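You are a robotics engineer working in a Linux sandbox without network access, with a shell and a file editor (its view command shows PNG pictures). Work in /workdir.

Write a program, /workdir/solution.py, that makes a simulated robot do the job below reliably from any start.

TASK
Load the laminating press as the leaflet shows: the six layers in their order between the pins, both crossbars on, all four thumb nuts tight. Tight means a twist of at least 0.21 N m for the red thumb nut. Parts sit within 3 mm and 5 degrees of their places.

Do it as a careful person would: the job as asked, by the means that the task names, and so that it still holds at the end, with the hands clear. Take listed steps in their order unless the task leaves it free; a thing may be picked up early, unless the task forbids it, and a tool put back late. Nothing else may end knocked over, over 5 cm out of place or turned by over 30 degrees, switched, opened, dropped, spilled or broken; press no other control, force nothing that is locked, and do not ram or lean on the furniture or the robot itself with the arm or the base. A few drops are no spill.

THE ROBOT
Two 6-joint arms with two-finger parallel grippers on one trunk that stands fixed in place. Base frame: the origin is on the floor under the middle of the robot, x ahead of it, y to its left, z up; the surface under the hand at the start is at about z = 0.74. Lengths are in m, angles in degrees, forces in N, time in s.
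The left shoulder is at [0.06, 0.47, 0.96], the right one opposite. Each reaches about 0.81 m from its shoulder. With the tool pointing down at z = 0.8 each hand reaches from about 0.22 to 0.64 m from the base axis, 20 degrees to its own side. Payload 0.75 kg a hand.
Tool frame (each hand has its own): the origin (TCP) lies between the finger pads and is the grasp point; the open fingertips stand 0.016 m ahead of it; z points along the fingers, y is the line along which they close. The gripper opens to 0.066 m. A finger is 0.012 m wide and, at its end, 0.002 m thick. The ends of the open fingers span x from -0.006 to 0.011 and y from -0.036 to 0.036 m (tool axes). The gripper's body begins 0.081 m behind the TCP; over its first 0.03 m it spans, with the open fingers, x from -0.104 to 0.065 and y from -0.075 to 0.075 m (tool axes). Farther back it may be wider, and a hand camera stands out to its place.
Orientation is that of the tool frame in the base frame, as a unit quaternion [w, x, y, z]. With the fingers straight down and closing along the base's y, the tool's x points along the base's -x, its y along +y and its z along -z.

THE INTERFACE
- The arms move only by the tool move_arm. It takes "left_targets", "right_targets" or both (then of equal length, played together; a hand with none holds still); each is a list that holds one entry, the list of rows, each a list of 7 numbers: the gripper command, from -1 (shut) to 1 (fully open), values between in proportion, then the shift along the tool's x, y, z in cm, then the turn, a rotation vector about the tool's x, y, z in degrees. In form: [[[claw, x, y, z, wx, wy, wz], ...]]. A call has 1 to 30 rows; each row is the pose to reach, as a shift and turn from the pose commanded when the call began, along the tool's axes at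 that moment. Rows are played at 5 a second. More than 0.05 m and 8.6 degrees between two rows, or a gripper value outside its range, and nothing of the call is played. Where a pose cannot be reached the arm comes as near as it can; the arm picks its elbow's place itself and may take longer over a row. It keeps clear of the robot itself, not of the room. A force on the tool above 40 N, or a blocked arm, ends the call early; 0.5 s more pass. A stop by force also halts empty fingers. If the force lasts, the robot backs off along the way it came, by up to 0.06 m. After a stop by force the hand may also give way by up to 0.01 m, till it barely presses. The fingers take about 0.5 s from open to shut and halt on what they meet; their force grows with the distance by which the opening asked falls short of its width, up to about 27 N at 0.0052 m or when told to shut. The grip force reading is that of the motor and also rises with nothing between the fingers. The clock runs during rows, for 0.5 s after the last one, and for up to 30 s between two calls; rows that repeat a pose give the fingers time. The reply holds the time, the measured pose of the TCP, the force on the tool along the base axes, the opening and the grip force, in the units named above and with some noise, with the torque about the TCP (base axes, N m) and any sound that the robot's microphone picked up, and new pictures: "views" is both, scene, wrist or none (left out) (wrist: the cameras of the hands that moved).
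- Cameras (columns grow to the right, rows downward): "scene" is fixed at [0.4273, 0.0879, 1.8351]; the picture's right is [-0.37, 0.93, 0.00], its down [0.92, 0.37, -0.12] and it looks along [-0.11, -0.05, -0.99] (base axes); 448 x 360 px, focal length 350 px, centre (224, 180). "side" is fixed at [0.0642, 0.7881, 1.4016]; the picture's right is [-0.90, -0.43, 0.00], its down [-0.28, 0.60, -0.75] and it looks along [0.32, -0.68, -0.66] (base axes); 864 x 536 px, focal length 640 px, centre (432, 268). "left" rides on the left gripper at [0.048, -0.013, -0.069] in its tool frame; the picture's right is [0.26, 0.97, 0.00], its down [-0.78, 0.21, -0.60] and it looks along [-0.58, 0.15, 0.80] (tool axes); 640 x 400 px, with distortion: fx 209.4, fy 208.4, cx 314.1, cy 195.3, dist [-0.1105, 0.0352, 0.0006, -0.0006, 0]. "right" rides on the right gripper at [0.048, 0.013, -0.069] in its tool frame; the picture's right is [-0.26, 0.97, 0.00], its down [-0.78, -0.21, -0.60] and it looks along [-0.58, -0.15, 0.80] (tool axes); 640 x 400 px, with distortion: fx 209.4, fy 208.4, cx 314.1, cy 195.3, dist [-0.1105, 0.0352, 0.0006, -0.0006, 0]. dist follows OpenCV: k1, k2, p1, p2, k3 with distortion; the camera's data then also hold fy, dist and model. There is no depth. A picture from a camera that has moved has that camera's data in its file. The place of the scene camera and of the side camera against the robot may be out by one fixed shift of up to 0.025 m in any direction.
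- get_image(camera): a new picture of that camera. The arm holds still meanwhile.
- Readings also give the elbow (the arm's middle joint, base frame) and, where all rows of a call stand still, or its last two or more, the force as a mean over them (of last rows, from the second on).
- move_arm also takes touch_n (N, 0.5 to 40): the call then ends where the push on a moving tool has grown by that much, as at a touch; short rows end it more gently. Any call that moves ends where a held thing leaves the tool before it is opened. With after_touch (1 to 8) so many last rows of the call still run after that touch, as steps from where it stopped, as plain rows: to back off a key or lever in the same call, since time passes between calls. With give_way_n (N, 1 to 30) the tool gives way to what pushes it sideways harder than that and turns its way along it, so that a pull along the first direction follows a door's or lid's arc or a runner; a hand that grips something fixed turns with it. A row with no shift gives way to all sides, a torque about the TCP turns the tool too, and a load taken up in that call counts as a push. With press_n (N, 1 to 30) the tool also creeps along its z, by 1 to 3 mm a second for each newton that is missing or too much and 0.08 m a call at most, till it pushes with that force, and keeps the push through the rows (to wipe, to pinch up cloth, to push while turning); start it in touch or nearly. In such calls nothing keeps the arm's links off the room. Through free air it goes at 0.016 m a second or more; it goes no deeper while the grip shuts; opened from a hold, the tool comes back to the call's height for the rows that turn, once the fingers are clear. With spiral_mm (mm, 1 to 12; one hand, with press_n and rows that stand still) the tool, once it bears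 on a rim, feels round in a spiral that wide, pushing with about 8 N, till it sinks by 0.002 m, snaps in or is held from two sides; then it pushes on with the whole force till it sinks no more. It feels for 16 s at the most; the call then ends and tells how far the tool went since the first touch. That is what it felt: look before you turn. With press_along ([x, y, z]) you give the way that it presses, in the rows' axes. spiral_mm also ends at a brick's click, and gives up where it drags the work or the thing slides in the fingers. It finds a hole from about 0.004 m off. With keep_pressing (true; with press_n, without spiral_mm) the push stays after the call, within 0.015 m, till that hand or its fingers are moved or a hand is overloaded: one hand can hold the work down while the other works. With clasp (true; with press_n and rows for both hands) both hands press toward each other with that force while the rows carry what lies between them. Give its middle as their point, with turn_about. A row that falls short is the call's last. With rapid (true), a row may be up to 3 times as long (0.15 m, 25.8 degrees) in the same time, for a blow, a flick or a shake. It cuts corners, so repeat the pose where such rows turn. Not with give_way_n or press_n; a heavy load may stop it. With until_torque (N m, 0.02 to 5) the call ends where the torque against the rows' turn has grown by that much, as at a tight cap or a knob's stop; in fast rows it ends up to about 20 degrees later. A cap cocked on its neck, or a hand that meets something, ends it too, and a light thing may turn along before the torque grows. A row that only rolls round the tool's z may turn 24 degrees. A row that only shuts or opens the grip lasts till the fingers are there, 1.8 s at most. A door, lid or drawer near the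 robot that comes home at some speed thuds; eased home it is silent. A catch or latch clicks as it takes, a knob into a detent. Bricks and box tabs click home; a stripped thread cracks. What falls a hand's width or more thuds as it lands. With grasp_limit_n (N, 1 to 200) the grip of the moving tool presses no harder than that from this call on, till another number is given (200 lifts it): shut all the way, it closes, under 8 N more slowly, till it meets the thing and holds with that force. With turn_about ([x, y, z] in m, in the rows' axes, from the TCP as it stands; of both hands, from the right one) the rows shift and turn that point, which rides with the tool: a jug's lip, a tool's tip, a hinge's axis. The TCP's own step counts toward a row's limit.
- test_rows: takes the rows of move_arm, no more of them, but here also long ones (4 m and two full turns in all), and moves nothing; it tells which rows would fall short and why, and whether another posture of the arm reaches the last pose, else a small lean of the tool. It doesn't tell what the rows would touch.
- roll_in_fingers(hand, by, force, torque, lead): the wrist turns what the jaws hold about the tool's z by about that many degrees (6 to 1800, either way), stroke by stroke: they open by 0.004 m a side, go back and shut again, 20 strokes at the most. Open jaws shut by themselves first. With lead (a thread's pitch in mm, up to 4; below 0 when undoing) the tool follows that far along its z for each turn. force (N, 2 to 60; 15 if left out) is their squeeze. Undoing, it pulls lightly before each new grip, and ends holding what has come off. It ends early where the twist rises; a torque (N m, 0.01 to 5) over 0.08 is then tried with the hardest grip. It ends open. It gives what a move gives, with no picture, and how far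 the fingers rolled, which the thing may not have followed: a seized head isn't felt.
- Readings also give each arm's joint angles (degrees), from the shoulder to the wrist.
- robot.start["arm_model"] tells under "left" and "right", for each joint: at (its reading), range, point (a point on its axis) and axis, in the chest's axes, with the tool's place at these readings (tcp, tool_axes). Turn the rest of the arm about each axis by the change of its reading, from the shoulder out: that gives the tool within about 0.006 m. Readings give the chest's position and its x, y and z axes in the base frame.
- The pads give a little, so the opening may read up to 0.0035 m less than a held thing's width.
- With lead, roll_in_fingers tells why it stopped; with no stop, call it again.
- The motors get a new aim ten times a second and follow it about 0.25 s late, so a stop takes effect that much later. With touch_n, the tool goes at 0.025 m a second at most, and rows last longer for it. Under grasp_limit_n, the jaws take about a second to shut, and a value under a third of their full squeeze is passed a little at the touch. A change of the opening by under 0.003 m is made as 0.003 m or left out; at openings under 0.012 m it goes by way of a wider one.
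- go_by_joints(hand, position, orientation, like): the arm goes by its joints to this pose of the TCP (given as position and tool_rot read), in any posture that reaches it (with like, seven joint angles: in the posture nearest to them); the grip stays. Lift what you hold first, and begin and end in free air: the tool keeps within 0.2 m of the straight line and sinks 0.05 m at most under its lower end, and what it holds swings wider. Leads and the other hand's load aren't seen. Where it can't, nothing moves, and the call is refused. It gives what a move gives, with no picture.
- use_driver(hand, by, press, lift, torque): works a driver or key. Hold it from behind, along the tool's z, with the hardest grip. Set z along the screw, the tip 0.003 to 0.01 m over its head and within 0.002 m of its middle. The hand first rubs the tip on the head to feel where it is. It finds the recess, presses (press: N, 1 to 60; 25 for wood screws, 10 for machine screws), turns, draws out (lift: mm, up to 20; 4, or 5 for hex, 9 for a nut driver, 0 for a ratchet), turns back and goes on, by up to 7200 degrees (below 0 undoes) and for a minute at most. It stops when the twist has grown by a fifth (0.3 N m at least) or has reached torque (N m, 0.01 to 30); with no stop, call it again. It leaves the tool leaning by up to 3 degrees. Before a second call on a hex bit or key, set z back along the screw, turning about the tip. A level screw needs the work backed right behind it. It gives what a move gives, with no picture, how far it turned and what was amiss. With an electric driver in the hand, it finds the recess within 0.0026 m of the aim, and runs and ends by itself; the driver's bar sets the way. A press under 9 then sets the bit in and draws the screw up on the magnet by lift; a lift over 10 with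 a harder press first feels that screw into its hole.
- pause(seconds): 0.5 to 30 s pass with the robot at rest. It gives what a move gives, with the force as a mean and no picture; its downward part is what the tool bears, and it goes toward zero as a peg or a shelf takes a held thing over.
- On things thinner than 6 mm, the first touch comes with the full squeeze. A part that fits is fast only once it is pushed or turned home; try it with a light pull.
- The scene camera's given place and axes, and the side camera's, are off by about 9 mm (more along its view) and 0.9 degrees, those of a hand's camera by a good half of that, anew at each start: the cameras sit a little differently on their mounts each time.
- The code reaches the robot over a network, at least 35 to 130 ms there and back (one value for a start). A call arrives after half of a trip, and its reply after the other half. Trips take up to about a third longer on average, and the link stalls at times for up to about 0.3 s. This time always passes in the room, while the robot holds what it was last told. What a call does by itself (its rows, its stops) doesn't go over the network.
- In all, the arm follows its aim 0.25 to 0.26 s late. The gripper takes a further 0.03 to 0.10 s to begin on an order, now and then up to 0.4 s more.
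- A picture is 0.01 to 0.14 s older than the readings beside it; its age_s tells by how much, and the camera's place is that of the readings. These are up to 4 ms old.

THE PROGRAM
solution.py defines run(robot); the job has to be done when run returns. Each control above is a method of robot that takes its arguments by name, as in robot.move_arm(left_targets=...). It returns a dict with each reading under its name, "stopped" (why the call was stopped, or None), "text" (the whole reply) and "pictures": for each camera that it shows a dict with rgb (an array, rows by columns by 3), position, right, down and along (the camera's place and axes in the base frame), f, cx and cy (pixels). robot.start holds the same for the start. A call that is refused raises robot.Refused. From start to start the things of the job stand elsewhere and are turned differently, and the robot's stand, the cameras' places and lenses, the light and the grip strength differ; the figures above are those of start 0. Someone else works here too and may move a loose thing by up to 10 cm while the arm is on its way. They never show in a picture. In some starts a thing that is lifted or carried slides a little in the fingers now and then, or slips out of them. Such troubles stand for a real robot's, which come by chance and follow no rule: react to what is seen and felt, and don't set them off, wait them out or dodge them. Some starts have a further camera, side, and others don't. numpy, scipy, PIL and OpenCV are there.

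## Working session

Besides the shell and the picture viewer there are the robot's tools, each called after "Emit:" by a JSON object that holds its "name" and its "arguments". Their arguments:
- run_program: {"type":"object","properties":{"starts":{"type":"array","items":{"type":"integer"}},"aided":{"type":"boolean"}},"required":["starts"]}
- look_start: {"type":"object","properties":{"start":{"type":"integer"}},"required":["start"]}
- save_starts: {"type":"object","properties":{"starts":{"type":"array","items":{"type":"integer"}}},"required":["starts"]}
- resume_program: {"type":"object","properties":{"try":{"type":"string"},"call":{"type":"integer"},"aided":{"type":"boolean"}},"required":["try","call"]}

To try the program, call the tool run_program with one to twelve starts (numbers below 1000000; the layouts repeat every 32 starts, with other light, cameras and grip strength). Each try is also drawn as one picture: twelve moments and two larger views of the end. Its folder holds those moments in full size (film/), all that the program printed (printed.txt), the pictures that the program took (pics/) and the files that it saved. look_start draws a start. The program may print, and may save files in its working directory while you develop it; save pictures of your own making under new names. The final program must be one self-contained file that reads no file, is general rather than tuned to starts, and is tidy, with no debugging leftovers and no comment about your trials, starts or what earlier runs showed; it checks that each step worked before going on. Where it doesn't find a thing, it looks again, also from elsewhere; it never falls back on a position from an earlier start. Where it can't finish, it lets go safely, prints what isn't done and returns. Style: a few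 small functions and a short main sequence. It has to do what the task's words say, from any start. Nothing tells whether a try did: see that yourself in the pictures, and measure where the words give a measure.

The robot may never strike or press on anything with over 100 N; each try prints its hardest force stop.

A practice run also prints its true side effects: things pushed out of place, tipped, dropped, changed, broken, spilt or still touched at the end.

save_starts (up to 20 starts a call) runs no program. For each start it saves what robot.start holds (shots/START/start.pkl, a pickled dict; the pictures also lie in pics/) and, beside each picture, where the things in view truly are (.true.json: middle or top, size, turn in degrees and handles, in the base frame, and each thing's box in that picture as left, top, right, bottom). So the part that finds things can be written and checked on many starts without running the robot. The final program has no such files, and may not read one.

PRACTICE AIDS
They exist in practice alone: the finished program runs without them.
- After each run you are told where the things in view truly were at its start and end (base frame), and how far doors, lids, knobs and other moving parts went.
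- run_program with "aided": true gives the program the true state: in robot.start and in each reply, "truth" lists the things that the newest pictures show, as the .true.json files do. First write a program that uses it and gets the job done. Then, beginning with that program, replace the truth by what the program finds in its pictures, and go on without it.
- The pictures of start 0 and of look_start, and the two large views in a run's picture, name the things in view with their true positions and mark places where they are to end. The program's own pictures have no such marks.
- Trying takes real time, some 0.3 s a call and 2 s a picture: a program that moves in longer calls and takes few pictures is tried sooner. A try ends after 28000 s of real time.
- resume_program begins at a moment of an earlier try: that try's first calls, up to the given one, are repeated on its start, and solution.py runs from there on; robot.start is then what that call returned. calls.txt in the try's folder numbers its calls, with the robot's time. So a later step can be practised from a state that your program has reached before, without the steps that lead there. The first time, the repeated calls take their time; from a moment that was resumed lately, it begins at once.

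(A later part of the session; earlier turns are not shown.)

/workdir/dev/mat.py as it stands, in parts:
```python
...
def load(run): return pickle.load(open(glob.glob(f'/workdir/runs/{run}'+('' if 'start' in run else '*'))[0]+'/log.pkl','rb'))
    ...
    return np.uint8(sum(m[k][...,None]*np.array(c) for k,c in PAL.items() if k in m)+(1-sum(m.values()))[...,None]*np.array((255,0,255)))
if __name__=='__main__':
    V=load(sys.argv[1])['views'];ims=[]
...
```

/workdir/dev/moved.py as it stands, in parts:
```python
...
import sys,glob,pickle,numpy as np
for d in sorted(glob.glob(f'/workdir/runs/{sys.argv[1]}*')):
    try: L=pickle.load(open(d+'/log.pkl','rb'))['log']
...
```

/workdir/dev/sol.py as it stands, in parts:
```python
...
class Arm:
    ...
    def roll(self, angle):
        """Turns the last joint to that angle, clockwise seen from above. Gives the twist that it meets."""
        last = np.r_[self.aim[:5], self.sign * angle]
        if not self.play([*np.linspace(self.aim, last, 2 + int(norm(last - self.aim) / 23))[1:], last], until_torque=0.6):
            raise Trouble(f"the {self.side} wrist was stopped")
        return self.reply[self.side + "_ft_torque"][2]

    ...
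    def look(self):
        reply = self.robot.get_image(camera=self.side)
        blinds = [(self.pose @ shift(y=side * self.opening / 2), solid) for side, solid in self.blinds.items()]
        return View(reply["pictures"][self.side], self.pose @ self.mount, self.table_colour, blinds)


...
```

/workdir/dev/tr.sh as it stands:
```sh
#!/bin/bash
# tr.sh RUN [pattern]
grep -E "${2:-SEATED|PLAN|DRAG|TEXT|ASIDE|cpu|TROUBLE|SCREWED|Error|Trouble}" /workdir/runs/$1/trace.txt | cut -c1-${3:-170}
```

Emit:
{"name": "run_program", "arguments": {"starts": [27,28,29,30,31,64,67,68,70,73,77,86], "aided": true}}

```text
start 27: the program ran to its end; ended at 1849 s after 803 calls; force stops 0; side effects: none; picture: runs/026_start27/film.png
truly, at the start (base frame, m): press bed middle [0.39, -0.05, 0.8], turned -90.0 degrees; cork pad middle [0.435, 0.235, 0.756], turned -90.0 degrees; green backing strip middle [0.27, -0.335, 0.755], turned -90.0 degrees; plywood core middle [0.241, 0.066, 0.754], turned -74.0 degrees; white laminate strip middle [0.275, 0.235, 0.755], turned -90.0 degrees; cork pad middle [0.435, -0.335, 0.756], turned -90.0 degrees; black caul middle [0.351, -0.389, 0.763], turned 101.0 degrees; beech crossbar middle [0.525, 0.04, 0.749], turned -90.0 degrees; beech crossbar middle [0.525, -0.14, 0.749], turned -90.0 degrees; red thumb nut middle [0.512, 0.266, 0.749], turned -76.0 degrees; red thumb nut middle [0.525, 0.16, 0.749], turned -90.0 degrees; red thumb nut middle [0.525, -0.26, 0.749], turned -90.0 degrees; red thumb nut middle [0.508, -0.371, 0.749], turned 95.0 degrees; batten rest middle [0.355, 0.235, 0.747], turned -90.0 degrees; batten rest middle [0.355, -0.335, 0.747], turned -90.0 degrees; leaflet middle [0.709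, -0.05, 0.873], turned -90.0 degrees
truly, at the end (base frame, m): press bed middle [0.32, -0.014, 0.8], turned -77.0 degrees; cork pad middle [0.32, -0.014, 0.796], turned -77.0 degrees; green backing strip middle [0.32, -0.014, 0.776], turned -77.0 degrees; plywood core middle [0.319, -0.014, 0.784], turned -77.0 degrees; white laminate strip middle [0.32, -0.014, 0.793], turned -77.0 degrees; cork pad middle [0.319, -0.015, 0.772], turned -77.0 degrees; black caul middle [0.32, -0.015, 0.808], turned 103.0 degrees; beech crossbar middle [0.306, 0.039, 0.826], turned -168.0 degrees; beech crossbar middle [0.331, -0.068, 0.826], turned -167.0 degrees; red thumb nut middle [0.258, 0.028, 0.844], turned -26.0 degrees; red thumb nut middle [0.356, 0.051, 0.844], turned -36.0 degrees; red thumb nut middle [0.381, -0.057, 0.844], turned -177.0 degrees; red thumb nut middle [0.283, -0.079, 0.844], turned -82.0 degrees
The press is loaded and its four thumb nuts are tight.

start 28: the program ran to its end; ended at 2030 s after 880 calls; force stops 0; side effects: none; picture: runs/026_start28/film.png
truly, at the start (base frame, m): press bed middle [0.387, -0.061, 0.8], turned 172.0 degrees; cork pad middle [0.483, 0.203, 0.756], turned -89.0 degrees; green backing strip middle [0.318, -0.34, 0.755], turned -93.0 degrees; plywood core middle [0.344, 0.2, 0.763], turned 35.0 degrees; white laminate strip middle [0.323, 0.199, 0.755], turned -89.0 degrees; cork pad middle [0.483, -0.348, 0.756], turned -93.0 degrees; black caul middle [0.326, -0.285, 0.765], turned 75.0 degrees; beech crossbar middle [0.575, 0.043, 0.749], turned -101.0 degrees; beech crossbar middle [0.586, -0.173, 0.749], turned -87.0 degrees; red thumb nut middle [0.64, 0.194, 0.749], turned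 59.0 degrees; red thumb nut middle [0.586, 0.158, 0.749], turned -89.0 degrees; red thumb nut middle [0.568, -0.373, 0.749], turned -47.0 degrees; red thumb nut middle [0.679, -0.436, 0.749], turned -176.0 degrees; batten rest middle [0.403, 0.201, 0.747], turned -89.0 degrees; batten rest middle [0.403, -0.344, 0.747], turned -93.0 degrees
truly, at the end (base frame, m): press bed middle [0.38, 0.009, 0.8], turned 179.0 degrees; cork pad middle [0.381, 0.009, 0.796], turned -1.0 degrees; green backing strip middle [0.38, 0.009, 0.776], turned 179.0 degrees; plywood core middle [0.38, 0.01, 0.784], turned -1.0 degrees; white laminate strip middle [0.38, 0.009, 0.793], turned -1.0 degrees; cork pad middle [0.38, 0.01, 0.772], turned 179.0 degrees; black caul middle [0.38, 0.009, 0.808], turned -1.0 degrees; beech crossbar middle [0.435, 0.008, 0.826], turned -91.0 degrees; beech crossbar middle [0.326, 0.012, 0.826], turned -91.0 degrees; red thumb nut middle [0.436, 0.058, 0.844], turned -102.0 degrees; red thumb nut middle [0.326, 0.061, 0.844], turned 134.0 degrees; red thumb nut middle [0.324, -0.039, 0.844], turned 136.0 degrees; red thumb nut middle [0.434, -0.042, 0.843], turned 92.0 degrees
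The press is loaded and its four thumb nuts are tight.

start 29: the program ran to its end; ended at 2072 s after 958 calls; force stops 0; side effects: none; picture: runs/026_start29/film.png
truly, at the start (base frame, m): press bed middle [0.442, 0.052, 0.8], turned -78.0 degrees; cork pad middle [0.525, 0.358, 0.756], turned -87.0 degrees; green backing strip middle [0.366, -0.242, 0.755], turned -91.0 degrees; plywood core middle [0.437, 0.447, 0.759], turned 85.0 degrees; white laminate strip middle [0.365, 0.35, 0.755], turned -87.0 degrees; cork pad middle [0.531, -0.244, 0.756], turned -91.0 degrees; black caul middle [0.364, -0.322, 0.765], turned -57.0 degrees; beech crossbar middle [0.617, 0.151, 0.749], turned -101.0 degrees; beech crossbar middle [0.58, -0.052, 0.749], turned -85.0 degrees; red thumb nut middle [0.604, 0.394, 0.749], turned -107.0 degrees; red thumb nut middle [0.603, 0.256, 0.749], turned -99.0 degrees; red thumb nut middle [0.668, -0.179, 0.749], turned -91.0 degrees; red thumb nut middle [0.653, -0.12, 0.749], turned 159.0 degrees; batten rest middle [0.445, 0.354, 0.747], turned -87.0 degrees; batten rest middle [0.451, -0.243, 0.747], turned -91.0 degrees; leaflet middle [0.827, 0.154, 0.873], turned -107.0 degrees
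truly, at the end (base frame, m): press bed middle [0.382, 0.015, 0.8], turned -100.0 degrees; cork pad middle [0.382, 0.015, 0.772], turned -99.0 degrees; green backing strip middle [0.382, 0.015, 0.776], turned -100.0 degrees; plywood core middle [0.382, 0.016, 0.784], turned -100.0 degrees; white laminate strip middle [0.382, 0.015, 0.793], turned -100.0 degrees; cork pad middle [0.382, 0.015, 0.796], turned -100.0 degrees; black caul middle [0.382, 0.015, 0.808], turned 81.0 degrees; beech crossbar middle [0.392, 0.07, 0.826], turned 170.0 degrees; beech crossbar middle [0.374, -0.038, 0.826], turned -10.0 degrees; red thumb nut middle [0.342, 0.078, 0.844], turned -7.0 degrees; red thumb nut middle [0.441, 0.061, 0.843], turned 27.0 degrees; red thumb nut middle [0.324, -0.03, 0.843], turned -43.0 degrees; red thumb nut middle [0.422, -0.047, 0.844], turned 43.0 degrees
The press is loaded and its four thumb nuts are tight.

start 30: the program ran to its end; ended at 1837 s after 813 calls; force stops 0; side effects: none; picture: runs/026_start30/film.png
truly, at the start (base frame, m): press bed middle [0.438, -0.058, 0.8], turned -82.0 degrees; cork pad middle [0.483, 0.224, 0.756], turned -93.0 degrees; green backing strip middle [0.324, -0.379, 0.76], turned -86.0 degrees; plywood core middle [0.367, 0.324, 0.762], turned -74.0 degrees; white laminate strip middle [0.323, 0.231, 0.755], turned -93.0 degrees; cork pad middle [0.489, -0.368, 0.756], turned -86.0 degrees; black caul middle [0.29, -0.202, 0.757], turned -84.0 degrees; beech crossbar middle [0.575, 0.025, 0.749], turned -96.0 degrees; beech crossbar middle [0.57, -0.153, 0.749], turned -95.0 degrees; red thumb nut middle [0.657, 0.252, 0.749], turned 93.0 degrees; red thumb nut middle [0.643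, 0.118, 0.749], turned -98.0 degrees; red thumb nut middle [0.57, -0.294, 0.749], turned -90.0 degrees; red thumb nut middle [0.576, -0.357, 0.749], turned -15.0 degrees; batten rest middle [0.403, 0.228, 0.747], turned -93.0 degrees; batten rest middle [0.409, -0.374, 0.747], turned -86.0 degrees
truly, at the end (base frame, m): press bed middle [0.327, -0.031, 0.8], turned -84.0 degrees; cork pad middle [0.326, -0.031, 0.796], turned -84.0 degrees; green backing strip middle [0.327, -0.031, 0.776], turned -84.0 degrees; plywood core middle [0.327, -0.03, 0.784], turned -84.0 degrees; white laminate strip middle [0.327, -0.031, 0.793], turned -84.0 degrees; cork pad middle [0.327, -0.031, 0.772], turned -84.0 degrees; black caul middle [0.327, -0.031, 0.808], turned -84.0 degrees; beech crossbar middle [0.321, 0.023, 0.826], turned -174.0 degrees; beech crossbar middle [0.333, -0.085, 0.826], turned 6.0 degrees; red thumb nut middle [0.271, 0.019, 0.844], turned -78.0 degrees; red thumb nut middle [0.371, 0.029, 0.844], turned 115.0 degrees; red thumb nut middle [0.382, -0.08, 0.844], turned -173.0 degrees; red thumb nut middle [0.283, -0.091, 0.844], turned 143.0 degrees
The press is loaded and its four thumb nuts are tight.

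start 31: the program ran to its end; ended at 2642 s after 1144 calls; force stops 0; side effects: none; picture: runs/026_start31/film.png
truly, at the start (base frame, m): press bed middle [0.44, -0.097, 0.8], turned -88.0 degrees; cork pad middle [0.515, 0.206, 0.756], turned -98.0 degrees; green backing strip middle [0.356, -0.4, 0.755], turned -103.0 degrees; plywood core middle [0.352, 0.205, 0.763], turned -117.0 degrees; white laminate strip middle [0.356, 0.227, 0.755], turned -98.0 degrees; cork pad middle [0.517, -0.437, 0.756], turned -103.0 degrees; black caul middle [0.398, -0.326, 0.765], turned -14.0 degrees; beech crossbar middle [0.618, -0.037, 0.749], turned -112.0 degrees; beech crossbar middle [0.6, -0.2, 0.749], turned -89.0 degrees; red thumb nut middle [0.643, 0.2, 0.749], turned -78.0 degrees; red thumb nut middle [0.615, 0.116, 0.749], turned -93.0 degrees; red thumb nut middle [0.616, -0.326, 0.749], turned -107.0 degrees; red thumb nut middle [0.685, -0.426, 0.749], turned 41.0 degrees; batten rest middle [0.436, 0.216, 0.747], turned -98.0 degrees; batten rest middle [0.439, -0.419, 0.747], turned -103.0 degrees
truly, at the end (base frame, m): press bed middle [0.362, -0.013, 0.8], turned -103.0 degrees; cork pad middle [0.362, -0.013, 0.796], turned -103.0 degrees; green backing strip middle [0.362, -0.013, 0.776], turned -103.0 degrees; plywood core middle [0.362, -0.012, 0.784], turned 77.0 degrees; white laminate strip middle [0.362, -0.013, 0.793], turned -103.0 degrees; cork pad middle [0.363, -0.013, 0.772], turned -103.0 degrees; black caul middle [0.362, -0.013, 0.808], turned 77.0 degrees; beech crossbar middle [0.374, 0.041, 0.826], turned 166.0 degrees; beech crossbar middle [0.35, -0.066, 0.826], turned -14.0 degrees; red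 thumb nut middle [0.326, 0.052, 0.844], turned 124.0 degrees; red thumb nut middle [0.424, 0.029, 0.844], turned 59.0 degrees; red thumb nut middle [0.301, -0.055, 0.844], turned 101.0 degrees; red thumb nut middle [0.398, -0.078, 0.844], turned 169.0 degrees
The press is loaded and its four thumb nuts are tight.

start 64: the program ran to its end; ended at 1851 s after 809 calls; force stops 0; side effects: none; picture: runs/026_start64/film.png
truly, at the start (base frame, m): press bed middle [0.347, 0.044, 0.8], turned 9.0 degrees; cork pad middle [0.428, 0.392, 0.756], turned -82.0 degrees; green backing strip middle [0.273, -0.25, 0.755], turned -104.0 degrees; plywood core middle [0.292, 0.344, 0.763], turned 150.0 degrees; white laminate strip middle [0.27, 0.37, 0.755], turned -82.0 degrees; cork pad middle [0.433, -0.29, 0.756], turned -104.0 degrees; black caul middle [0.285, -0.252, 0.765], turned 102.0 degrees; beech crossbar middle [0.528, 0.132, 0.749], turned -86.0 degrees; beech crossbar middle [0.538, -0.036, 0.749], turned -88.0 degrees; red thumb nut middle [0.595, 0.295, 0.749], turned 92.0 degrees; red thumb nut middle [0.494, 0.248, 0.749], turned 86.0 degrees; red thumb nut middle [0.451, -0.089, 0.749], turned -55.0 degrees; red thumb nut middle [0.561, -0.246, 0.749], turned -83.0 degrees; batten rest middle [0.355, -0.271, 0.747], turned -104.0 degrees; leaflet middle [0.671, 0.011, 0.873], turned -90.0 degrees; batten rest middle [0.349, 0.381, 0.747], turned -82.0 degrees
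truly, at the end (base frame, m): press bed middle [0.33, -0.008, 0.8], turned -9.0 degrees; cork pad middle [0.33, -0.008, 0.772], turned -9.0 degrees; green backing strip middle [0.33, -0.008, 0.776], turned 171.0 degrees; plywood core middle [0.33, -0.007, 0.784], turned 171.0 degrees; white laminate strip middle [0.33, -0.009, 0.793], turned -9.0 degrees; cork pad middle [0.33, -0.009, 0.796], turned 171.0 degrees; black caul middle [0.33, -0.009, 0.808], turned -9.0 degrees; beech crossbar middle [0.276, 0.0, 0.826], turned -98.0 degrees; beech crossbar middle [0.384, -0.016, 0.826], turned -100.0 degrees; red thumb nut middle [0.392, 0.033, 0.844], turned 127.0 degrees; red thumb nut middle [0.283, 0.05, 0.844], turned -147.0 degrees; red thumb nut middle [0.268, -0.049, 0.843], turned 48.0 degrees; red thumb nut middle [0.377, -0.066, 0.843], turned 169.0 degrees
The press is loaded and its four thumb nuts are tight.

start 67: the program ran to its end; ended at 1823 s after 781 calls; force stops 0; side effects: none; picture: runs/026_start67/film.png
truly, at the start (base frame, m): press bed middle [0.465, 0.014, 0.8], turned -91.0 degrees; cork pad middle [0.469, 0.316, 0.756], turned -84.0 degrees; green backing strip middle [0.324, -0.252, 0.755], turned -90.0 degrees; plywood core middle [0.293, 0.368, 0.763], turned 113.0 degrees; white laminate strip middle [0.31, 0.299, 0.755], turned -84.0 degrees; cork pad middle [0.489, -0.254, 0.756], turned -90.0 degrees; black caul middle [0.371, -0.277, 0.764], turned -93.0 degrees; beech crossbar middle [0.621, 0.104, 0.749], turned -93.0 degrees; beech crossbar middle [0.593, -0.082, 0.749], turned -77.0 degrees; red thumb nut middle [0.64, 0.287, 0.749], turned -104.0 degrees; red thumb nut middle [0.578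, 0.23, 0.749], turned -69.0 degrees; red thumb nut middle [0.574, -0.211, 0.749], turned 112.0 degrees; red thumb nut middle [0.6, -0.366, 0.749], turned 37.0 degrees; batten rest middle [0.409, -0.253, 0.747], turned -90.0 degrees; batten rest middle [0.39, 0.307, 0.747], turned -84.0 degrees; leaflet middle [0.771, -0.115, 0.873], turned -95.0 degrees
truly, at the end (base frame, m): press bed middle [0.347, 0.011, 0.8], turned -94.0 degrees; cork pad middle [0.347, 0.01, 0.772], turned -94.0 degrees; green backing strip middle [0.347, 0.011, 0.776], turned -93.0 degrees; plywood core middle [0.347, 0.011, 0.784], turned 86.0 degrees; white laminate strip middle [0.347, 0.011, 0.793], turned -94.0 degrees; cork pad middle [0.347, 0.011, 0.796], turned -94.0 degrees; black caul middle [0.347, 0.01, 0.808], turned -94.0 degrees; beech crossbar middle [0.351, 0.064, 0.826], turned -4.0 degrees; beech crossbar middle [0.345, -0.043, 0.826], turned -4.0 degrees; red thumb nut middle [0.4, 0.062, 0.844], turned -117.0 degrees; red thumb nut middle [0.301, 0.069, 0.844], turned 114.0 degrees; red thumb nut middle [0.394, -0.047, 0.843], turned -8.0 degrees; red thumb nut middle [0.294, -0.041, 0.844], turned -77.0 degrees
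The press is loaded and its four thumb nuts are tight.

start 68: the program ran to its end; ended at 2083 s after 898 calls; force stops 0; side effects: none; picture: runs/026_start68/film.png
truly, at the start (base frame, m): press bed middle [0.356, -0.141, 0.8], turned 178.0 degrees; cork pad middle [0.422, 0.266, 0.756], turned -65.0 degrees; green backing strip middle [0.278, -0.366, 0.755], turned -93.0 degrees; plywood core middle [0.296, 0.025, 0.747], turned -7.0 degrees; white laminate strip middle [0.278, 0.198, 0.755], turned -65.0 degrees; cork pad middle [0.443, -0.375, 0.756], turned -93.0 degrees; black caul middle [0.258, -0.345, 0.765], turned -97.0 degrees; beech crossbar middle [0.546, 0.003, 0.749], turned -90.0 degrees; beech crossbar middle [0.536, -0.203, 0.749], turned -89.0 degrees; red thumb nut middle [0.554, 0.256, 0.749], turned -163.0 degrees; red thumb nut middle [0.462, 0.059, 0.749], turned -163.0 degrees; red thumb nut middle [0.637, -0.322, 0.749], turned 55.0 degrees; red thumb nut middle [0.587, -0.434, 0.749], turned -30.0 degrees; batten rest middle [0.363, -0.371, 0.747], turned -93.0 degrees; batten rest middle [0.35, 0.232, 0.747], turned -65.0 degrees
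truly, at the end (base frame, m): press bed middle [0.344, -0.05, 0.8], turned -162.0 degrees; cork pad middle [0.345, -0.049, 0.796], turned 18.0 degrees; green backing strip middle [0.344, -0.05, 0.776], turned -161.0 degrees; plywood core middle [0.345, -0.049, 0.784], turned 18.0 degrees; white laminate strip middle [0.345, -0.049, 0.793], turned 18.0 degrees; cork pad middle [0.344, -0.05, 0.772], turned -162.0 degrees; black caul middle [0.344, -0.05, 0.808], turned -161.0 degrees; beech crossbar middle [0.397, -0.032, 0.826], turned -71.0 degrees; beech crossbar middle [0.293, -0.067, 0.826], turned -72.0 degrees; red thumb nut middle [0.381, 0.015, 0.844], turned -105.0 degrees; red thumb nut middle [0.277, -0.019, 0.844], turned -140.0 degrees; red thumb nut middle [0.412, -0.08, 0.844], turned 91.0 degrees; red thumb nut middle [0.308, -0.114, 0.844], turned 168.0 degrees
The press is loaded and its four thumb nuts are tight.

start 70: the program ran to its end; ended at 1954 s after 855 calls; force stops 0; side effects: none; picture: runs/026_start70/film.png
truly, at the start (base frame, m): press bed middle [0.398, 0.039, 0.8], turned 174.0 degrees; cork pad middle [0.46, 0.269, 0.756], turned -91.0 degrees; green backing strip middle [0.314, -0.301, 0.755], turned -104.0 degrees; plywood core middle [0.321, 0.26, 0.763], turned 64.0 degrees; white laminate strip middle [0.3, 0.272, 0.755], turned -91.0 degrees; cork pad middle [0.475, -0.34, 0.756], turned -104.0 degrees; black caul middle [0.338, -0.343, 0.765], turned 93.0 degrees; beech crossbar middle [0.58, 0.098, 0.749], turned -95.0 degrees; beech crossbar middle [0.509, -0.135, 0.749], turned -89.0 degrees; red thumb nut middle [0.595, 0.328, 0.749], turned -97.0 degrees; red thumb nut middle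 [0.555, 0.255, 0.749], turned -11.0 degrees; red thumb nut middle [0.563, -0.148, 0.749], turned -171.0 degrees; red thumb nut middle [0.676, -0.259, 0.749], turned 73.0 degrees; batten rest middle [0.38, 0.271, 0.747], turned -91.0 degrees; batten rest middle [0.397, -0.321, 0.747], turned -104.0 degrees
truly, at the end (base frame, m): press bed middle [0.364, -0.011, 0.8], turned 177.0 degrees; cork pad middle [0.364, -0.011, 0.796], turned -3.0 degrees; green backing strip middle [0.364, -0.011, 0.776], turned 177.0 degrees; plywood core middle [0.364, -0.011, 0.784], turned 177.0 degrees; white laminate strip middle [0.365, -0.011, 0.793], turned -3.0 degrees; cork pad middle [0.364, -0.011, 0.772], turned 177.0 degrees; black caul middle [0.364, -0.012, 0.808], turned 177.0 degrees; beech crossbar middle [0.419, -0.013, 0.826], turned -93.0 degrees; beech crossbar middle [0.31, -0.008, 0.826], turned -94.0 degrees; red thumb nut middle [0.422, 0.036, 0.844], turned -134.0 degrees; red thumb nut middle [0.312, 0.042, 0.844], turned 105.0 degrees; red thumb nut middle [0.306, -0.058, 0.844], turned -5.0 degrees; red thumb nut middle [0.416, -0.064, 0.844], turned 128.0 degrees
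The press is loaded and its four thumb nuts are tight.

start 73: the program ran to its end; ended at 1748 s after 771 calls; force stops 0; side effects: none; picture: runs/026_start73/film.png
truly, at the start (base frame, m): press bed middle [0.4, 0.123, 0.8], turned -93.0 degrees; cork pad middle [0.499, 0.434, 0.756], turned -90.0 degrees; green backing strip middle [0.32, -0.232, 0.755], turned -68.0 degrees; plywood core middle [0.402, 0.457, 0.762], turned 79.0 degrees; white laminate strip middle [0.339, 0.433, 0.755], turned -90.0 degrees; cork pad middle [0.473, -0.171, 0.756], turned -68.0 degrees; black caul middle [0.361, -0.204, 0.764], turned 108.0 degrees; beech crossbar middle [0.587, 0.163, 0.749], turned -87.0 degrees; beech crossbar middle [0.531, 0.058, 0.749], turned -94.0 degrees; red thumb nut middle [0.685, 0.305, 0.749], turned -50.0 degrees; red thumb nut middle [0.571, 0.306, 0.749], turned -69.0 degrees; red thumb nut middle [0.593, -0.003, 0.749], turned -122.0 degrees; red thumb nut middle [0.594, -0.089, 0.749], turned 101.0 degrees; batten rest middle [0.419, 0.433, 0.747], turned -90.0 degrees; batten rest middle [0.399, -0.2, 0.747], turned -68.0 degrees
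truly, at the end (base frame, m): press bed middle [0.305, 0.04, 0.8], turned -94.0 degrees; cork pad middle [0.305, 0.039, 0.772], turned -94.0 degrees; green backing strip middle [0.305, 0.04, 0.776], turned -94.0 degrees; plywood core middle [0.305, 0.04, 0.784], turned -94.0 degrees; white laminate strip middle [0.305, 0.04, 0.793], turned -94.0 degrees; cork pad middle [0.305, 0.04, 0.796], turned -94.0 degrees; black caul middle [0.305, 0.04, 0.808], turned 86.0 degrees; beech crossbar middle [0.308, 0.094, 0.826], turned 175.0 degrees; beech crossbar middle [0.301, -0.015, 0.826], turned 176.0 degrees; red thumb nut middle [0.359, 0.091, 0.843], turned 72.0 degrees; red thumb nut middle [0.259, 0.098, 0.844], turned 76.0 degrees; red thumb nut middle [0.351, -0.019, 0.843], turned 24.0 degrees; red thumb nut middle [0.251, -0.012, 0.844], turned -155.0 degrees
The press is loaded and its four thumb nuts are tight.

start 77: the program ran to its end; ended at 1762 s after 776 calls; force stops 0; side effects: none; picture: runs/026_start77/film.png
truly, at the start (base frame, m): press bed middle [0.408, -0.024, 0.8], turned -95.0 degrees; cork pad middle [0.426, 0.256, 0.756], turned -91.0 degrees; green backing strip middle [0.269, -0.29, 0.755], turned -102.0 degrees; plywood core middle [0.244, -0.001, 0.747], turned 88.0 degrees; white laminate strip middle [0.266, 0.257, 0.755], turned -91.0 degrees; cork pad middle [0.43, -0.325, 0.756], turned -102.0 degrees; black caul middle [0.288, -0.326, 0.765], turned -106.0 degrees; beech crossbar middle [0.576, -0.016, 0.749], turned -91.0 degrees; beech crossbar middle [0.527, -0.123, 0.749], turned -93.0 degrees; red thumb nut middle [0.621, 0.26, 0.749], turned 95.0 degrees; red thumb nut middle [0.558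, 0.161, 0.749], turned -102.0 degrees; red thumb nut middle [0.517, -0.25, 0.749], turned -86.0 degrees; red thumb nut middle [0.551, -0.342, 0.749], turned 108.0 degrees; batten rest middle [0.352, -0.308, 0.747], turned -102.0 degrees; batten rest middle [0.346, 0.256, 0.747], turned -91.0 degrees
truly, at the end (base frame, m): press bed middle [0.316, -0.036, 0.8], turned -98.0 degrees; cork pad middle [0.316, -0.036, 0.796], turned -99.0 degrees; green backing strip middle [0.316, -0.037, 0.776], turned 82.0 degrees; plywood core middle [0.317, -0.036, 0.784], turned 82.0 degrees; white laminate strip middle [0.316, -0.036, 0.793], turned -99.0 degrees; cork pad middle [0.317, -0.036, 0.772], turned -98.0 degrees; black caul middle [0.316, -0.036, 0.808], turned -98.0 degrees; beech crossbar middle [0.323, 0.018, 0.826], turned 171.0 degrees; beech crossbar middle [0.309, -0.09, 0.826], turned -9.0 degrees; red thumb nut middle [0.374, 0.011, 0.844], turned 77.0 degrees; red thumb nut middle [0.275, 0.026, 0.844], turned -88.0 degrees; red thumb nut middle [0.357, -0.098, 0.844], turned 165.0 degrees; red thumb nut middle [0.258, -0.083, 0.844], turned -44.0 degrees
The press is loaded and its four thumb nuts are tight.

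start 86: the program ran to its end; ended at 2566 s after 1233 calls; force stops 0; side effects: none; picture: runs/026_start86/film.png
truly, at the start (base frame, m): press bed middle [0.355, 0.112, 0.8], turned -120.0 degrees; cork pad middle [0.416, 0.416, 0.756], turned -87.0 degrees; green backing strip middle [0.271, -0.227, 0.755], turned -69.0 degrees; plywood core middle [0.322, 0.433, 0.761], turned -77.0 degrees; white laminate strip middle [0.257, 0.407, 0.755], turned -87.0 degrees; cork pad middle [0.425, -0.168, 0.756], turned -69.0 degrees; black caul middle [0.3, -0.226, 0.765], turned -137.0 degrees; beech crossbar middle [0.532, 0.175, 0.749], turned -81.0 degrees; beech crossbar middle [0.535, 0.003, 0.749], turned -89.0 degrees; red thumb nut middle [0.509, 0.401, 0.749], turned -66.0 degrees; red thumb nut middle [0.52, 0.327, 0.749], turned -73.0 degrees; red thumb nut middle [0.629, -0.116, 0.749], turned 159.0 degrees; red thumb nut middle [0.561, -0.3, 0.749], turned 104.0 degrees; batten rest middle [0.35, -0.196, 0.747], turned -69.0 degrees; batten rest middle [0.336, 0.412, 0.747], turned -87.0 degrees; leaflet middle [0.673, 0.19, 0.873], turned -91.0 degrees
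truly, at the end (base frame, m): press bed middle [0.372, 0.033, 0.8], turned -125.0 degrees; cork pad middle [0.373, 0.033, 0.772], turned -126.0 degrees; green backing strip middle [0.373, 0.032, 0.776], turned -125.0 degrees; plywood core middle [0.372, 0.033, 0.784], turned -125.0 degrees; white laminate strip middle [0.372, 0.032, 0.793], turned -125.0 degrees; cork pad middle [0.372, 0.032, 0.796], turned -125.0 degrees; black caul middle [0.372, 0.033, 0.808], turned -126.0 degrees; beech crossbar middle [0.404, 0.077, 0.826], turned -36.0 degrees; beech crossbar middle [0.341, -0.012, 0.826], turned 144.0 degrees; red thumb nut middle [0.364, 0.106, 0.844], turned 20.0 degrees; red thumb nut middle [0.445, 0.048, 0.843], turned -135.0 degrees; red thumb nut middle [0.381, -0.041, 0.843], turned 166.0 degrees; red thumb nut middle [0.3, 0.017, 0.844], turned 3.0 degrees
Stopped: the left wrist was stopped. Not loaded: nothing. The thumb nuts are not all tight.
```

```bash
cd /workdir; dev/tr.sh 026_start86 "SCREWED|TROUBLE|TEXT|stroke" 230 | tail -48; for d in runs/026_*; do echo -n "$(basename $d): "; grep -h "TROUBLE" $d/trace.txt | cut -c1-70 | head -4 | tr '\n' ';'; echo; done
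```

```text
742 v150:   stroke 320 0.1 0.0298
747 v151:   stroke 320 0 0.0288
752 v152:   stroke 320 0.04 0.0288
757 v153:   stroke 320 0.01 0.0288
762 v154:   stroke 320 0.05 0.0288
772 v155:   stroke 320 0.09 0.0288
783 v156:   stroke 320 0.03 0.0288
785 v157: SCREWED 2240 0.03 0.0815
799 v159:   stroke 320 0.03 0.0288
804 v160:   stroke 320 0.04 0.0288
809 v161:   stroke 320 0.12 0.0288
814 v162:   stroke 320 0.03 0.0288
819 v163:   stroke 320 0 0.0288
829 v164:   stroke 320 0.05 0.0288
844 v165:   stroke 320 0.18 0.0278
846 v166: SCREWED 2240 0.18 0.0803
872 v168:   TEXT move_arm stopped in row 2 (right hand): the held thing left the tool; the commanded pose is now the measured one
872 v168: TROUBLE the right wrist was stopped
896 v171:   TEXT move_arm stopped in row 2 (right hand): the held thing left the tool; the commanded pose is now the measured one
896 v171: TROUBLE the right wrist was stopped
921 v174:   TEXT move_arm stopped in row 2 (right hand): the held thing left the tool; the commanded pose is now the measured one
921 v174: TROUBLE the right wrist was stopped
947 v177:   stroke 30 0.49 0.0298
949 v178: SCREWED 30 0.49 0.0812
972 v180:   TEXT move_arm stopped in row 2 (left hand): the held thing left the tool; the commanded pose is now the measured one
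972 v180: TROUBLE the left wrist was stopped
994 v183:   TEXT move_arm stopped in row 2 (left hand): the held thing left the tool; the commanded pose is now the measured one
994 v183: TROUBLE the left wrist was stopped
1014 v186:   stroke 40 0.66 0.0278
1016 v187: SCREWED 40 0.66 0.0809
1032 v189:   stroke 60 0.5 0.0278
1034 v190: SCREWED 60 0.5 0.0815
1051 v192:   TEXT move_arm stopped in row 2 (left hand): the held thing left the tool; the commanded pose is now the measured one
1051 v192: TROUBLE the left wrist was stopped
1075 v195:   TEXT move_arm stopped in row 2 (left hand): the held thing left the tool; the commanded pose is now the measured one
1075 v195: TROUBLE the left wrist was stopped
1100 v198:   TEXT move_arm stopped in row 2 (left hand): the held thing left the tool; the commanded pose is now the measured one
1100 v198: TROUBLE the left wrist was stopped
1127 v201:   TEXT move_arm stopped in row 2 (left hand): the held thing left the tool; the commanded pose is now the measured one
1127 v201: TROUBLE the left wrist was stopped
1152 v204:   TEXT move_arm stopped in row 1 (left hand): the held thing left the tool; the commanded pose is now the measured one
1152 v204: TROUBLE the left wrist was stopped
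1179 v207:   TEXT move_arm stopped in row 1 (left hand): the held thing left the tool; the commanded pose is now the measured one
1179 v207: TROUBLE the left wrist was stopped
1204 v210:   TEXT move_arm stopped in row 2 (left hand): the held thing left the tool; the commanded pose is now the measured one
1204 v210: TROUBLE the left wrist was stopped
1227 v213:   TEXT move_arm stopped in row 2 (left hand): the held thing left the tool; the commanded pose is now the measured one
1227 v213: TROUBLE the left wrist was stopped
026_start27: 115 v33: TROUBLE the left arm was stopped on its way;
026_start28: 854 v165: TROUBLE the left wrist was stopped;
026_start29: 318 v78: TROUBLE the crossbar is not where it was;780 v163: TROUBLE the left wrist was stopped;817 v169: TROUBLE the left wrist was stopped;840 v172: TROUBLE the left wrist was stopped;
026_start30: 309 v79: TROUBLE the crossbar is not where it was;748 v158: TROUBLE the right wrist was stopped;
026_start31: 302 v57: TROUBLE the left arm was stopped on its way;449 v90: TROUBLE the right arm was stopped on its way;914 v173: TROUBLE the right wrist was stopped;940 v177: TROUBLE the press bed is not where it was;
026_start64: 245 v63: TROUBLE the crossbar is not where it was;784 v159: TROUBLE the left wrist was stopped;
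026_start67: 
026_start68: 808 v159: TROUBLE the right wrist was stopped;873 v168: TROUBLE the left wrist was stopped;
026_start70: 
026_start73: 
026_start77: 
026_start86: 543 v126: TROUBLE a thumb nut is not on its stud;565 v129: TROUBLE the right wrist was stopped;589 v132: TROUBLE the right wrist was stopped;613 v135: TROUBLE the right wrist was stopped;
```

```bash
cd /workdir && cat > dev/t.py <<'P'
import pickle,sys,numpy as np
run,a,b=sys.argv[1],int(sys.argv[2]),int(sys.argv[3])
L=pickle.load(open(f'/workdir/runs/{run}/log.pkl','rb'))['log']
for i in range(a,b):
    n,kw,r=L[i]
    if n!='move_arm': continue
    s='left' if 'left_targets' in kw else 'right'
    print(i,s[0],len(kw[s+'_targets'][0]),'q6',r[s+'_joint angles'][6],'tq',r[s+'_ft_torque'][2],'op',r[s+'_opening'],'gf',r[s+'_gripper_force'],r[s+'_position'],r[s+'_wrist_force'],(r['stopped'] or '')[:40])
P
python3 dev/t.py 026_start86 855 874; echo; python3 dev/t.py 026_start86 1040 1052; echo;  python3 dev/t.py 026_start86 555 566; awk '$1>=500 && $1<=735' runs/026_start86/trace.txt | grep -v "bed" | cut -c1-150 | head -50
```

```text
855 r 1 q6 85.8 tq 0.04 op 0.0458 gf 0.0 [0.2718, 0.0169, 0.9588] [-5.8, -13.1, -4.1] 
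856 r 17 q6 2.6 tq -0.03 op 0.0458 gf 0.0 [0.312, -0.0353, 0.9016] [6.4, 12.5, 0.4] 
858 r 15 q6 5.1 tq 0.06 op 0.0458 gf 0.1 [0.3131, -0.0347, 0.8582] [1.5, 1.5, 4.0] 
859 r 6 q6 5.3 tq 0.04 op 0.0458 gf 0.1 [0.3115, -0.0355, 0.858] [-2.5, -2.3, -1.4] 
860 r 2 q6 5.3 tq 0.03 op 0.0458 gf 0.1 [0.3114, -0.0356, 0.858] [-1.7, -2.6, -0.6] 
861 r 9 q6 -159.6 tq 0.01 op 0.0458 gf 0.0 [0.3119, -0.0351, 0.8584] [-3.1, -6.1, -1.4] 
862 r 2 q6 -159.7 tq -0.11 op 0.031 gf 20.2 [0.312, -0.0351, 0.8584] [2.2, 4.5, 1.1] 
863 r 2 q6 -140.8 tq 0.14 op 0.0288 gf 18.7 [0.3131, -0.035, 0.8586] [-0.7, -2.4, 0.1] 
864 r 2 q6 -121.5 tq 0.4 op 0.0291 gf 19.8 [0.3126, -0.0352, 0.8585] [0.3, -0.3, 0.3] 
865 r 2 q6 -111.6 tq 0.32 op 0.0294 gf 20.0 [0.3129, -0.0353, 0.8585] [-1.1, -3.2, 0.1] 
866 r 2 q6 -101.4 tq 0.32 op 0.0304 gf 19.8 [0.3145, -0.0359, 0.8587] [-1.4, -4.8, 0.2] 
867 r 2 q6 -90.9 tq 0.09 op 0.0282 gf 18.0 [0.3169, -0.0384, 0.8588] [0.0, -6.8, -0.5] 
868 r 2 q6 -70.7 tq 0.19 op 0.0256 gf 17.6 [0.3198, -0.0427, 0.8589] [-0.2, -13.6, 0.6] 
869 r 2 q6 -60.9 tq 0.18 op 0.0214 gf 19.7 [0.3202, -0.0443, 0.8591] [4.3, -4.4, 7.6] 
870 r 2 q6 -51.6 tq 0.37 op 0.0189 gf 20.0 [0.3206, -0.0445, 0.8593] [-0.3, -13.5, 6.6] 
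871 r 2 q6 -40.4 tq 0.01 op 0.0 gf 15.9 [0.3206, -0.0421, 0.8597] [0.5, -0.6, 3.6] stopped in row 2 (right hand): the held 
872 r 1 q6 -40.6 tq 0.02 op 0.0099 gf 0.0 [0.3209, -0.0422, 0.8597] [1.3, 1.2, 1.0] 
873 r 8 q6 -40.6 tq -0.06 op 0.0099 gf 0.0 [0.3225, -0.0393, 0.8908] [0.2, -0.3, -6.3] 

1041 l 15 q6 -0.3 tq 0.01 op 0.0458 gf 0.0 [0.2421, 0.1231, 0.8611] [-0.1, -1.1, 3.2] 
1042 l 2 q6 -0.3 tq 0.01 op 0.0458 gf 0.0 [0.2422, 0.1231, 0.8611] [-0.2, -0.5, -0.7] 
1043 l 8 q6 159.7 tq 0.04 op 0.0458 gf 0.0 [0.2422, 0.1233, 0.8611] [-1.7, 3.1, -2.5] 
1044 l 2 q6 159.9 tq 0.05 op 0.0294 gf 19.7 [0.2415, 0.1231, 0.8613] [-1.6, 2.4, -0.1] 
1045 l 2 q6 140.3 tq 0.11 op 0.0294 gf 19.5 [0.2398, 0.1197, 0.8611] [-2.8, -3.3, -0.8] 
1046 l 2 q6 120.7 tq 0.17 op 0.0278 gf 19.8 [0.2377, 0.1181, 0.8615] [-4.1, -4.9, 0.1] 
1047 l 2 q6 111.0 tq 0.3 op 0.0246 gf 20.1 [0.2354, 0.1179, 0.8615] [-6.7, -1.2, 0.2] 
1048 l 2 q6 100.3 tq 0.13 op 0.0218 gf 20.4 [0.2326, 0.1184, 0.8615] [-8.9, -3.0, 0.3] 
1049 l 2 q6 80.5 tq 0.14 op 0.0131 gf 20.4 [0.2321, 0.1216, 0.8618] [-9.7, 4.2, 5.1] 
1050 l 2 q6 60.5 tq -0.01 op 0.0 gf 15.4 [0.2339, 0.1231, 0.862] [3.6, -4.9, 2.2] stopped in row 2 (left hand): the held t
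1051 l 1 q6 60.5 tq -0.02 op 0.0099 gf 0.1 [0.234, 0.1227, 0.8619] [2.6, -4.3, 1.9] 

556 r 15 q6 4.3 tq 0.08 op 0.0458 gf 0.0 [0.2312, -0.0285, 0.8579] [1.4, 1.9, 3.4] 
557 r 2 q6 4.3 tq -0.04 op 0.0458 gf 0.0 [0.2309, -0.0289, 0.8579] [-2.4, -4.8, -2.2] 
558 r 9 q6 -159.8 tq -0.03 op 0.0458 gf 0.0 [0.2317, -0.0284, 0.8579] [-0.3, 0.1, 0.2] 
559 r 2 q6 -159.8 tq -0.01 op 0.0288 gf 19.8 [0.2315, -0.0282, 0.8579] [-1.1, -4.7, 0.3] 
560 r 2 q6 -141.6 tq 0.42 op 0.0301 gf 20.6 [0.2326, -0.0278, 0.858] [1.8, 1.8, 0.2] 
561 r 2 q6 -130.6 tq 0.14 op 0.0285 gf 20.2 [0.2357, -0.0275, 0.8582] [3.7, 2.3, -0.2] 
562 r 2 q6 -110.7 tq 0.1 op 0.0256 gf 20.5 [0.2395, -0.029, 0.8585] [4.9, -0.2, 0.5] 
563 r 2 q6 -91.3 tq 0.27 op 0.0186 gf 20.4 [0.2427, -0.0327, 0.8589] [4.5, -8.0, 1.5] 
564 r 2 q6 -80.5 tq 0.01 op 0.0 gf 10.0 [0.2455, -0.0345, 0.8594] [0.9, 1.2, 0.7] stopped in row 2 (right hand): the held 
565 r 1 q6 -80.5 tq 0.03 op 0.008 gf 0.1 [0.2456, -0.0345, 0.8594] [0.7, 1.6, 0.3] 
500 v120:   nut [0.31 -0.33 0.0135 0.0471 -0.0065 -0.] 0.966 0.0874 [([0.226, -0.017, 0.85], 74.0, 0)]
503 v120:   stroke 320 0.1 0.0288
505 v121:   nut [0.66 -0.50 -0.14 0.0004 0.0131 0.] 0.961 0.0863 [([0.226, -0.017, 0.849], 116.0, 0)]
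508 v121:   stroke 320 0.09 0.0288
510 v122:   nut [0.57 -0.24 0.36 -0.0164 -0.0415 0.] 0.898 0.085 [([0.226, -0.017, 0.848], 160.0, 0)]
513 v122:   stroke 320 0.08 0.0288
515 v123:   nut [0.65 -0.50 -0.25 -0.0137 0.0055 0.] 0.916 0.0843 [([0.226, -0.017, 0.847], -156.0, 0)]
520 v123:   stroke 320 0.05 0.0288
522 v124:   nut [0.44 -0.45 0.20 0.0104 -0.0086 -0.] 0.884 0.0829 [([0.226, -0.018, 0.846], -111.0, 0)]
526 v124:   stroke 320 0.08 0.0288
528 v125:   nut [0.57 -0.36 -0.11 -0.038 -0.0012 0.] 0.865 0.082 [([0.226, -0.018, 0.845], -66.0, 0)]
541 v125:   stroke 320 0.36 0.0278
543 v126:   nut [0.37 -0.69 5.75 0.0176 -0.0187 0.] 0.308 0.0808 [([0.225, -0.023, 0.844], 28.0, 0)]
543 v126: TROUBLE a thumb nut is not on its stud
556 v129:   nut [-0.42 0.68 0.46 0.0242 0.0096 0.] 0.945 0.0808 [([0.225, -0.023, 0.844], 28.0, 0)]
565 v129:   TEXT move_arm stopped in row 2 (right hand): the held thing left the tool; the commanded pose is now the measured one
565 v129: TROUBLE the right wrist was stopped
578 v132:   nut [-0.51 0.69 -0.15 0.0082 0.0018 0.] 0.938 0.0813 [([0.221, -0.022, 0.844], 28.0, 0)]
589 v132:   TEXT move_arm stopped in row 2 (right hand): the held thing left the tool; the commanded pose is now the measured one
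589 v132: TROUBLE the right wrist was stopped
602 v135:   nut [-0.49 0.52 0.19 0.0226 0.0068 0.] 0.947 0.0811 [([0.219, -0.018, 0.844], 26.0, 0)]
613 v135:   TEXT move_arm stopped in row 2 (right hand): the held thing left the tool; the commanded pose is now the measured one
613 v135: TROUBLE the right wrist was stopped
626 v138:   nut [-0.60 0.44 0.0523 0.0141 0.0056 -0.] 0.923 0.0813 [([0.216, -0.016, 0.844], 25.0, 0)]
637 v138:   TEXT move_arm stopped in row 2 (right hand): the held thing left the tool; the commanded pose is now the measured one
637 v138: TROUBLE the right wrist was stopped
650 v141:   nut [-0.40 0.51 0.15 0.0113 0.0147 -0.] 0.947 0.0814 [([0.213, -0.014, 0.844], 24.0, 0)]
661 v141:   TEXT move_arm stopped in row 2 (right hand): the held thing left the tool; the commanded pose is now the measured one
661 v141: TROUBLE the right wrist was stopped
674 v144:   nut [0.24 -0.21 -0.0423 -0.0041 -0.0208 -0.] 0.918 0.0815 [([0.209, 0.001, 0.844], 21.0, 0)]
692 v144:   TEXT move_arm stopped in row 2 (left hand): the held thing left the tool; the commanded pose is now the measured one
692 v144: TROUBLE the left wrist was stopped
705 v147:   nut [-0.51 0.44 -0.0892 0.0151 0.0129 -0.] 0.883 0.0815 [([0.217, -0.008, 0.844], 24.0, 0)]
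723 v147:   stroke 60 0.73 0.0278
725 v148:   nut [-0.13 -0.30 0.99 0.0184 0.0331 0.] 0.837 0.0812 [([0.215, -0.007, 0.844], 23.0, 0)]
725 v148: SCREWED 60 0.73 0.0822
```

```bash
cd /workdir && grep -B5 -m1 "^940 .*TROUBLE" runs/026_start31/trace.txt | cut -c1-200; grep -h "TROUBLE" runs/026_start31/trace.txt | cut -c1-70
```

```text
927 v176:   bed [0.25 0.71 0.39 -0.39 -0.22 0.24] 0.878
927 v176:   nut [-1.37 0.12 -0.66 -0.0255 0.0301 0.] 0.934 0.0832 [([0.305, -0.069, 0.844], 144.0, 0)]
938 v176:   stroke 90 0.8 0.026
940 v177:   bed [-0.80 3.11 -0.45 -0.02 -0.23 0.30] 0.18
940 v177:   bed [1.36 -4.04 -0.30 -0.0745 -0.0405 -0.85] 0.129
940 v177: TROUBLE the press bed is not where it was
302 v57: TROUBLE the left arm was stopped on its way
449 v90: TROUBLE the right arm was stopped on its way
914 v173: TROUBLE the right wrist was stopped
940 v177: TROUBLE the press bed is not where it was
1011 v186: TROUBLE the left wrist was stopped
1118 v202: TROUBLE a thumb nut is not on its stud
```

```bash
cd /workdir && cat > dev/turns.py <<'P'
"""turns.py RUNPREFIX: true total turn of each nut on its stud"""
import pickle,sys,glob,numpy as np
wrap=lambda a:(a+180)%360-180
def strokes(d):
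    L=pickle.load(open(d+'/log.pkl','rb'))['log']
    first=next((i for i,(n,kw,r) in enumerate(L) if kw.get('until_torque')),None)
    if first is None: return []
    def state(r):
        T=r.get('truth') or [];b=[t for t in T if 'press' in t['name']]
        if not b: return {}
        b=b[0];c,s=np.cos(np.radians(b['yaw'])),np.sin(np.radians(b['yaw']));o={}
        for t in T:
            if 'nut' in t['name']:
                x,y=np.subtract(t['centre'],b['centre'])[:2]
                o[(int(c*x+s*y>0),int(c*y-s*x>0))]=(t['yaw']-b['yaw'],np.array(t['centre']))
        return o
    S={};out=[];cur=[]
    for i,(n,kw,r) in enumerate(L):
        if n=='move_arm' and kw.get('until_torque'):
            s='left' if 'left_targets' in kw else 'right'
            if kw[s+'_targets'][0][0][0]==-1:
                cur.append((abs(r[s+'_joint angles'][6]-L[i-1][2][s+'_joint angles'][6]),r[s+'_ft_torque'][2],r[s+'_opening'],r[s+'_gripper_force'],np.array(r[s+'_position']),i,np.array(L[i-1][2][s+'_position'])))
        new=state(r) if n=='get_image' else {}
        if new and cur and S:
            k=min(S,key=lambda k:np.linalg.norm((S[k][1]-cur[0][4])[:2]))
            if k in new:
                a=sum(c[0] for c in cur);t=-(new[k][0]-S[k][0]);t=a+wrap(t-a+100)-100
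                out.append((k,a,t,cur));cur=[]
        S.update(new)
    return out
if __name__=='__main__':
  for d in sorted(glob.glob(f'/workdir/runs/{sys.argv[1]}*')):
    o=strokes(d)
    if not o: continue
    tot={k:round(sum(t for kk,a,t,c in o if kk==k)) for k in sorted({x[0] for x in o})}
    free=[c[1] for k,a,t,cur in o if len(cur)==1 and a>300 for c in cur]
    print(d.split('/')[-1],'gf %.0f-%.0f'%tuple(np.percentile([c[3] for x in o for c in x[3]],[10,90])),list(tot.values()),sum(tot.values()),'strokes',len(o),'free %.2f+-%.2f'%(np.mean(free),np.std(free)),'last',[[(round(a),round(t),max(c[1] for c in cur)) for kk,a,t,cur in o if kk==k][-1] for k in tot])
P
python3 dev/turns.py 026; python3 dev/turns.py 023; python3 dev/turns.py 021
```

```text
026_start27 gf 31-33 [2232, 2160, 2211, 2196] 8799 strokes 32 free 0.05+-0.03 last [(18, 0, 0.6), (27, -1, 0.57), (17, 5, 0.54), (17, 4, 0.59)]
026_start28 gf 27-29 [2160, 2234, 2184, 2212] 8790 strokes 33 free 0.05+-0.02 last [(18, 0, 0.5), (18, 1, 0.53), (38, 5, 0.47), (18, 7, 0.55)]
026_start29 gf 25-27 [2161, 2232, 2231, 2376] 9000 strokes 39 free 0.06+-0.02 last [(18, 0, 0.45), (57, 2, 0.62), (18, -1, 0.49), (17, 0, 0.56)]
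026_start30 gf 31-32 [2215, 2201, 2210, 2191] 8817 strokes 33 free 0.05+-0.02 last [(17, 5, 0.59), (18, 12, 0.65), (17, 0, 0.54), (18, 7, 0.46)]
026_start31 gf 25-26 [2198, 2204, 2162, 2217] 8781 strokes 40 free 0.07+-0.03 last [(18, 2, 0.46), (27, 4, 0.58), (18, 0, 0.46), (27, 0, 0.48)]
026_start64 gf 29-31 [2248, 2160, 2238, 2160] 8806 strokes 33 free 0.06+-0.03 last [(17, 10, 0.61), (18, 9, 0.59), (17, 11, 0.54), (17, 0, 0.64)]
026_start67 gf 32-33 [2203, 2219, 2159, 2221] 8802 strokes 32 free 0.04+-0.03 last [(18, 15, 0.57), (28, 18, 0.45), (17, 0, 0.61), (57, 5, 0.56)]
026_start68 gf 30-33 [2160, 2233, 2238, 2212] 8843 strokes 34 free 0.07+-0.04 last [(17, 1, 0.63), (17, 0, 0.65), (28, 21, 0.45), (38, 7, 0.48)]
026_start70 gf 30-31 [2224, 2200, 2203, 2209] 8836 strokes 32 free 0.05+-0.01 last [(38, 7, 0.63), (18, 2, 0.52), (17, 16, 0.65), (27, 4, 0.66)]
026_start73 gf 31-33 [2160, 2242, 2161, 2226] 8789 strokes 32 free 0.06+-0.02 last [(17, 0, 0.56), (17, 7, 0.62), (38, 1, 0.48), (37, 15, 0.52)]
026_start77 gf 23-25 [2192, 2222, 2194, 2211] 8819 strokes 32 free 0.05+-0.03 last [(38, 1, 0.5), (18, 0, 0.48), (57, 7, 0.61), (28, 12, 0.46)]
026_start86 gf 18-20 [2160, 2238, 2169, 2239] 8806 strokes 50 free 0.05+-0.03 last [(129, 1, 0.36), (58, 13, 0.5), (38, 1, 0.66), (28, 4, 0.49)]
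023_start10 gf 21-22 [2226, 2159, 2227, 2174] 8786 strokes 32 free 0.05+-0.04 last [(18, 2, 0.45), (28, 0, 0.5), (18, 6, 0.47), (18, 0, 0.48)]
023_start2 gf 32-33 [2210, 2193, 2215, 2198] 8816 strokes 32 free 0.06+-0.04 last [(17, 8, 0.65), (18, 4, 0.57), (17, 0, 0.65), (18, 13, 0.53)]
023_start7 gf 33-33 [2210, 2230, 2183, 2216] 8839 strokes 32 free 0.06+-0.02 last [(17, 17, 0.63), (38, 30, 0.49), (18, 0, 0.45), (18, 4, 0.66)]
023_start8 gf 31-33 [2244, 2219, 2244, 2229] 8936 strokes 32 free 0.06+-0.03 last [(48, 39, 0.47), (28, 19, 0.47), (28, 23, 0.48), (28, 15, 0.49)]
```

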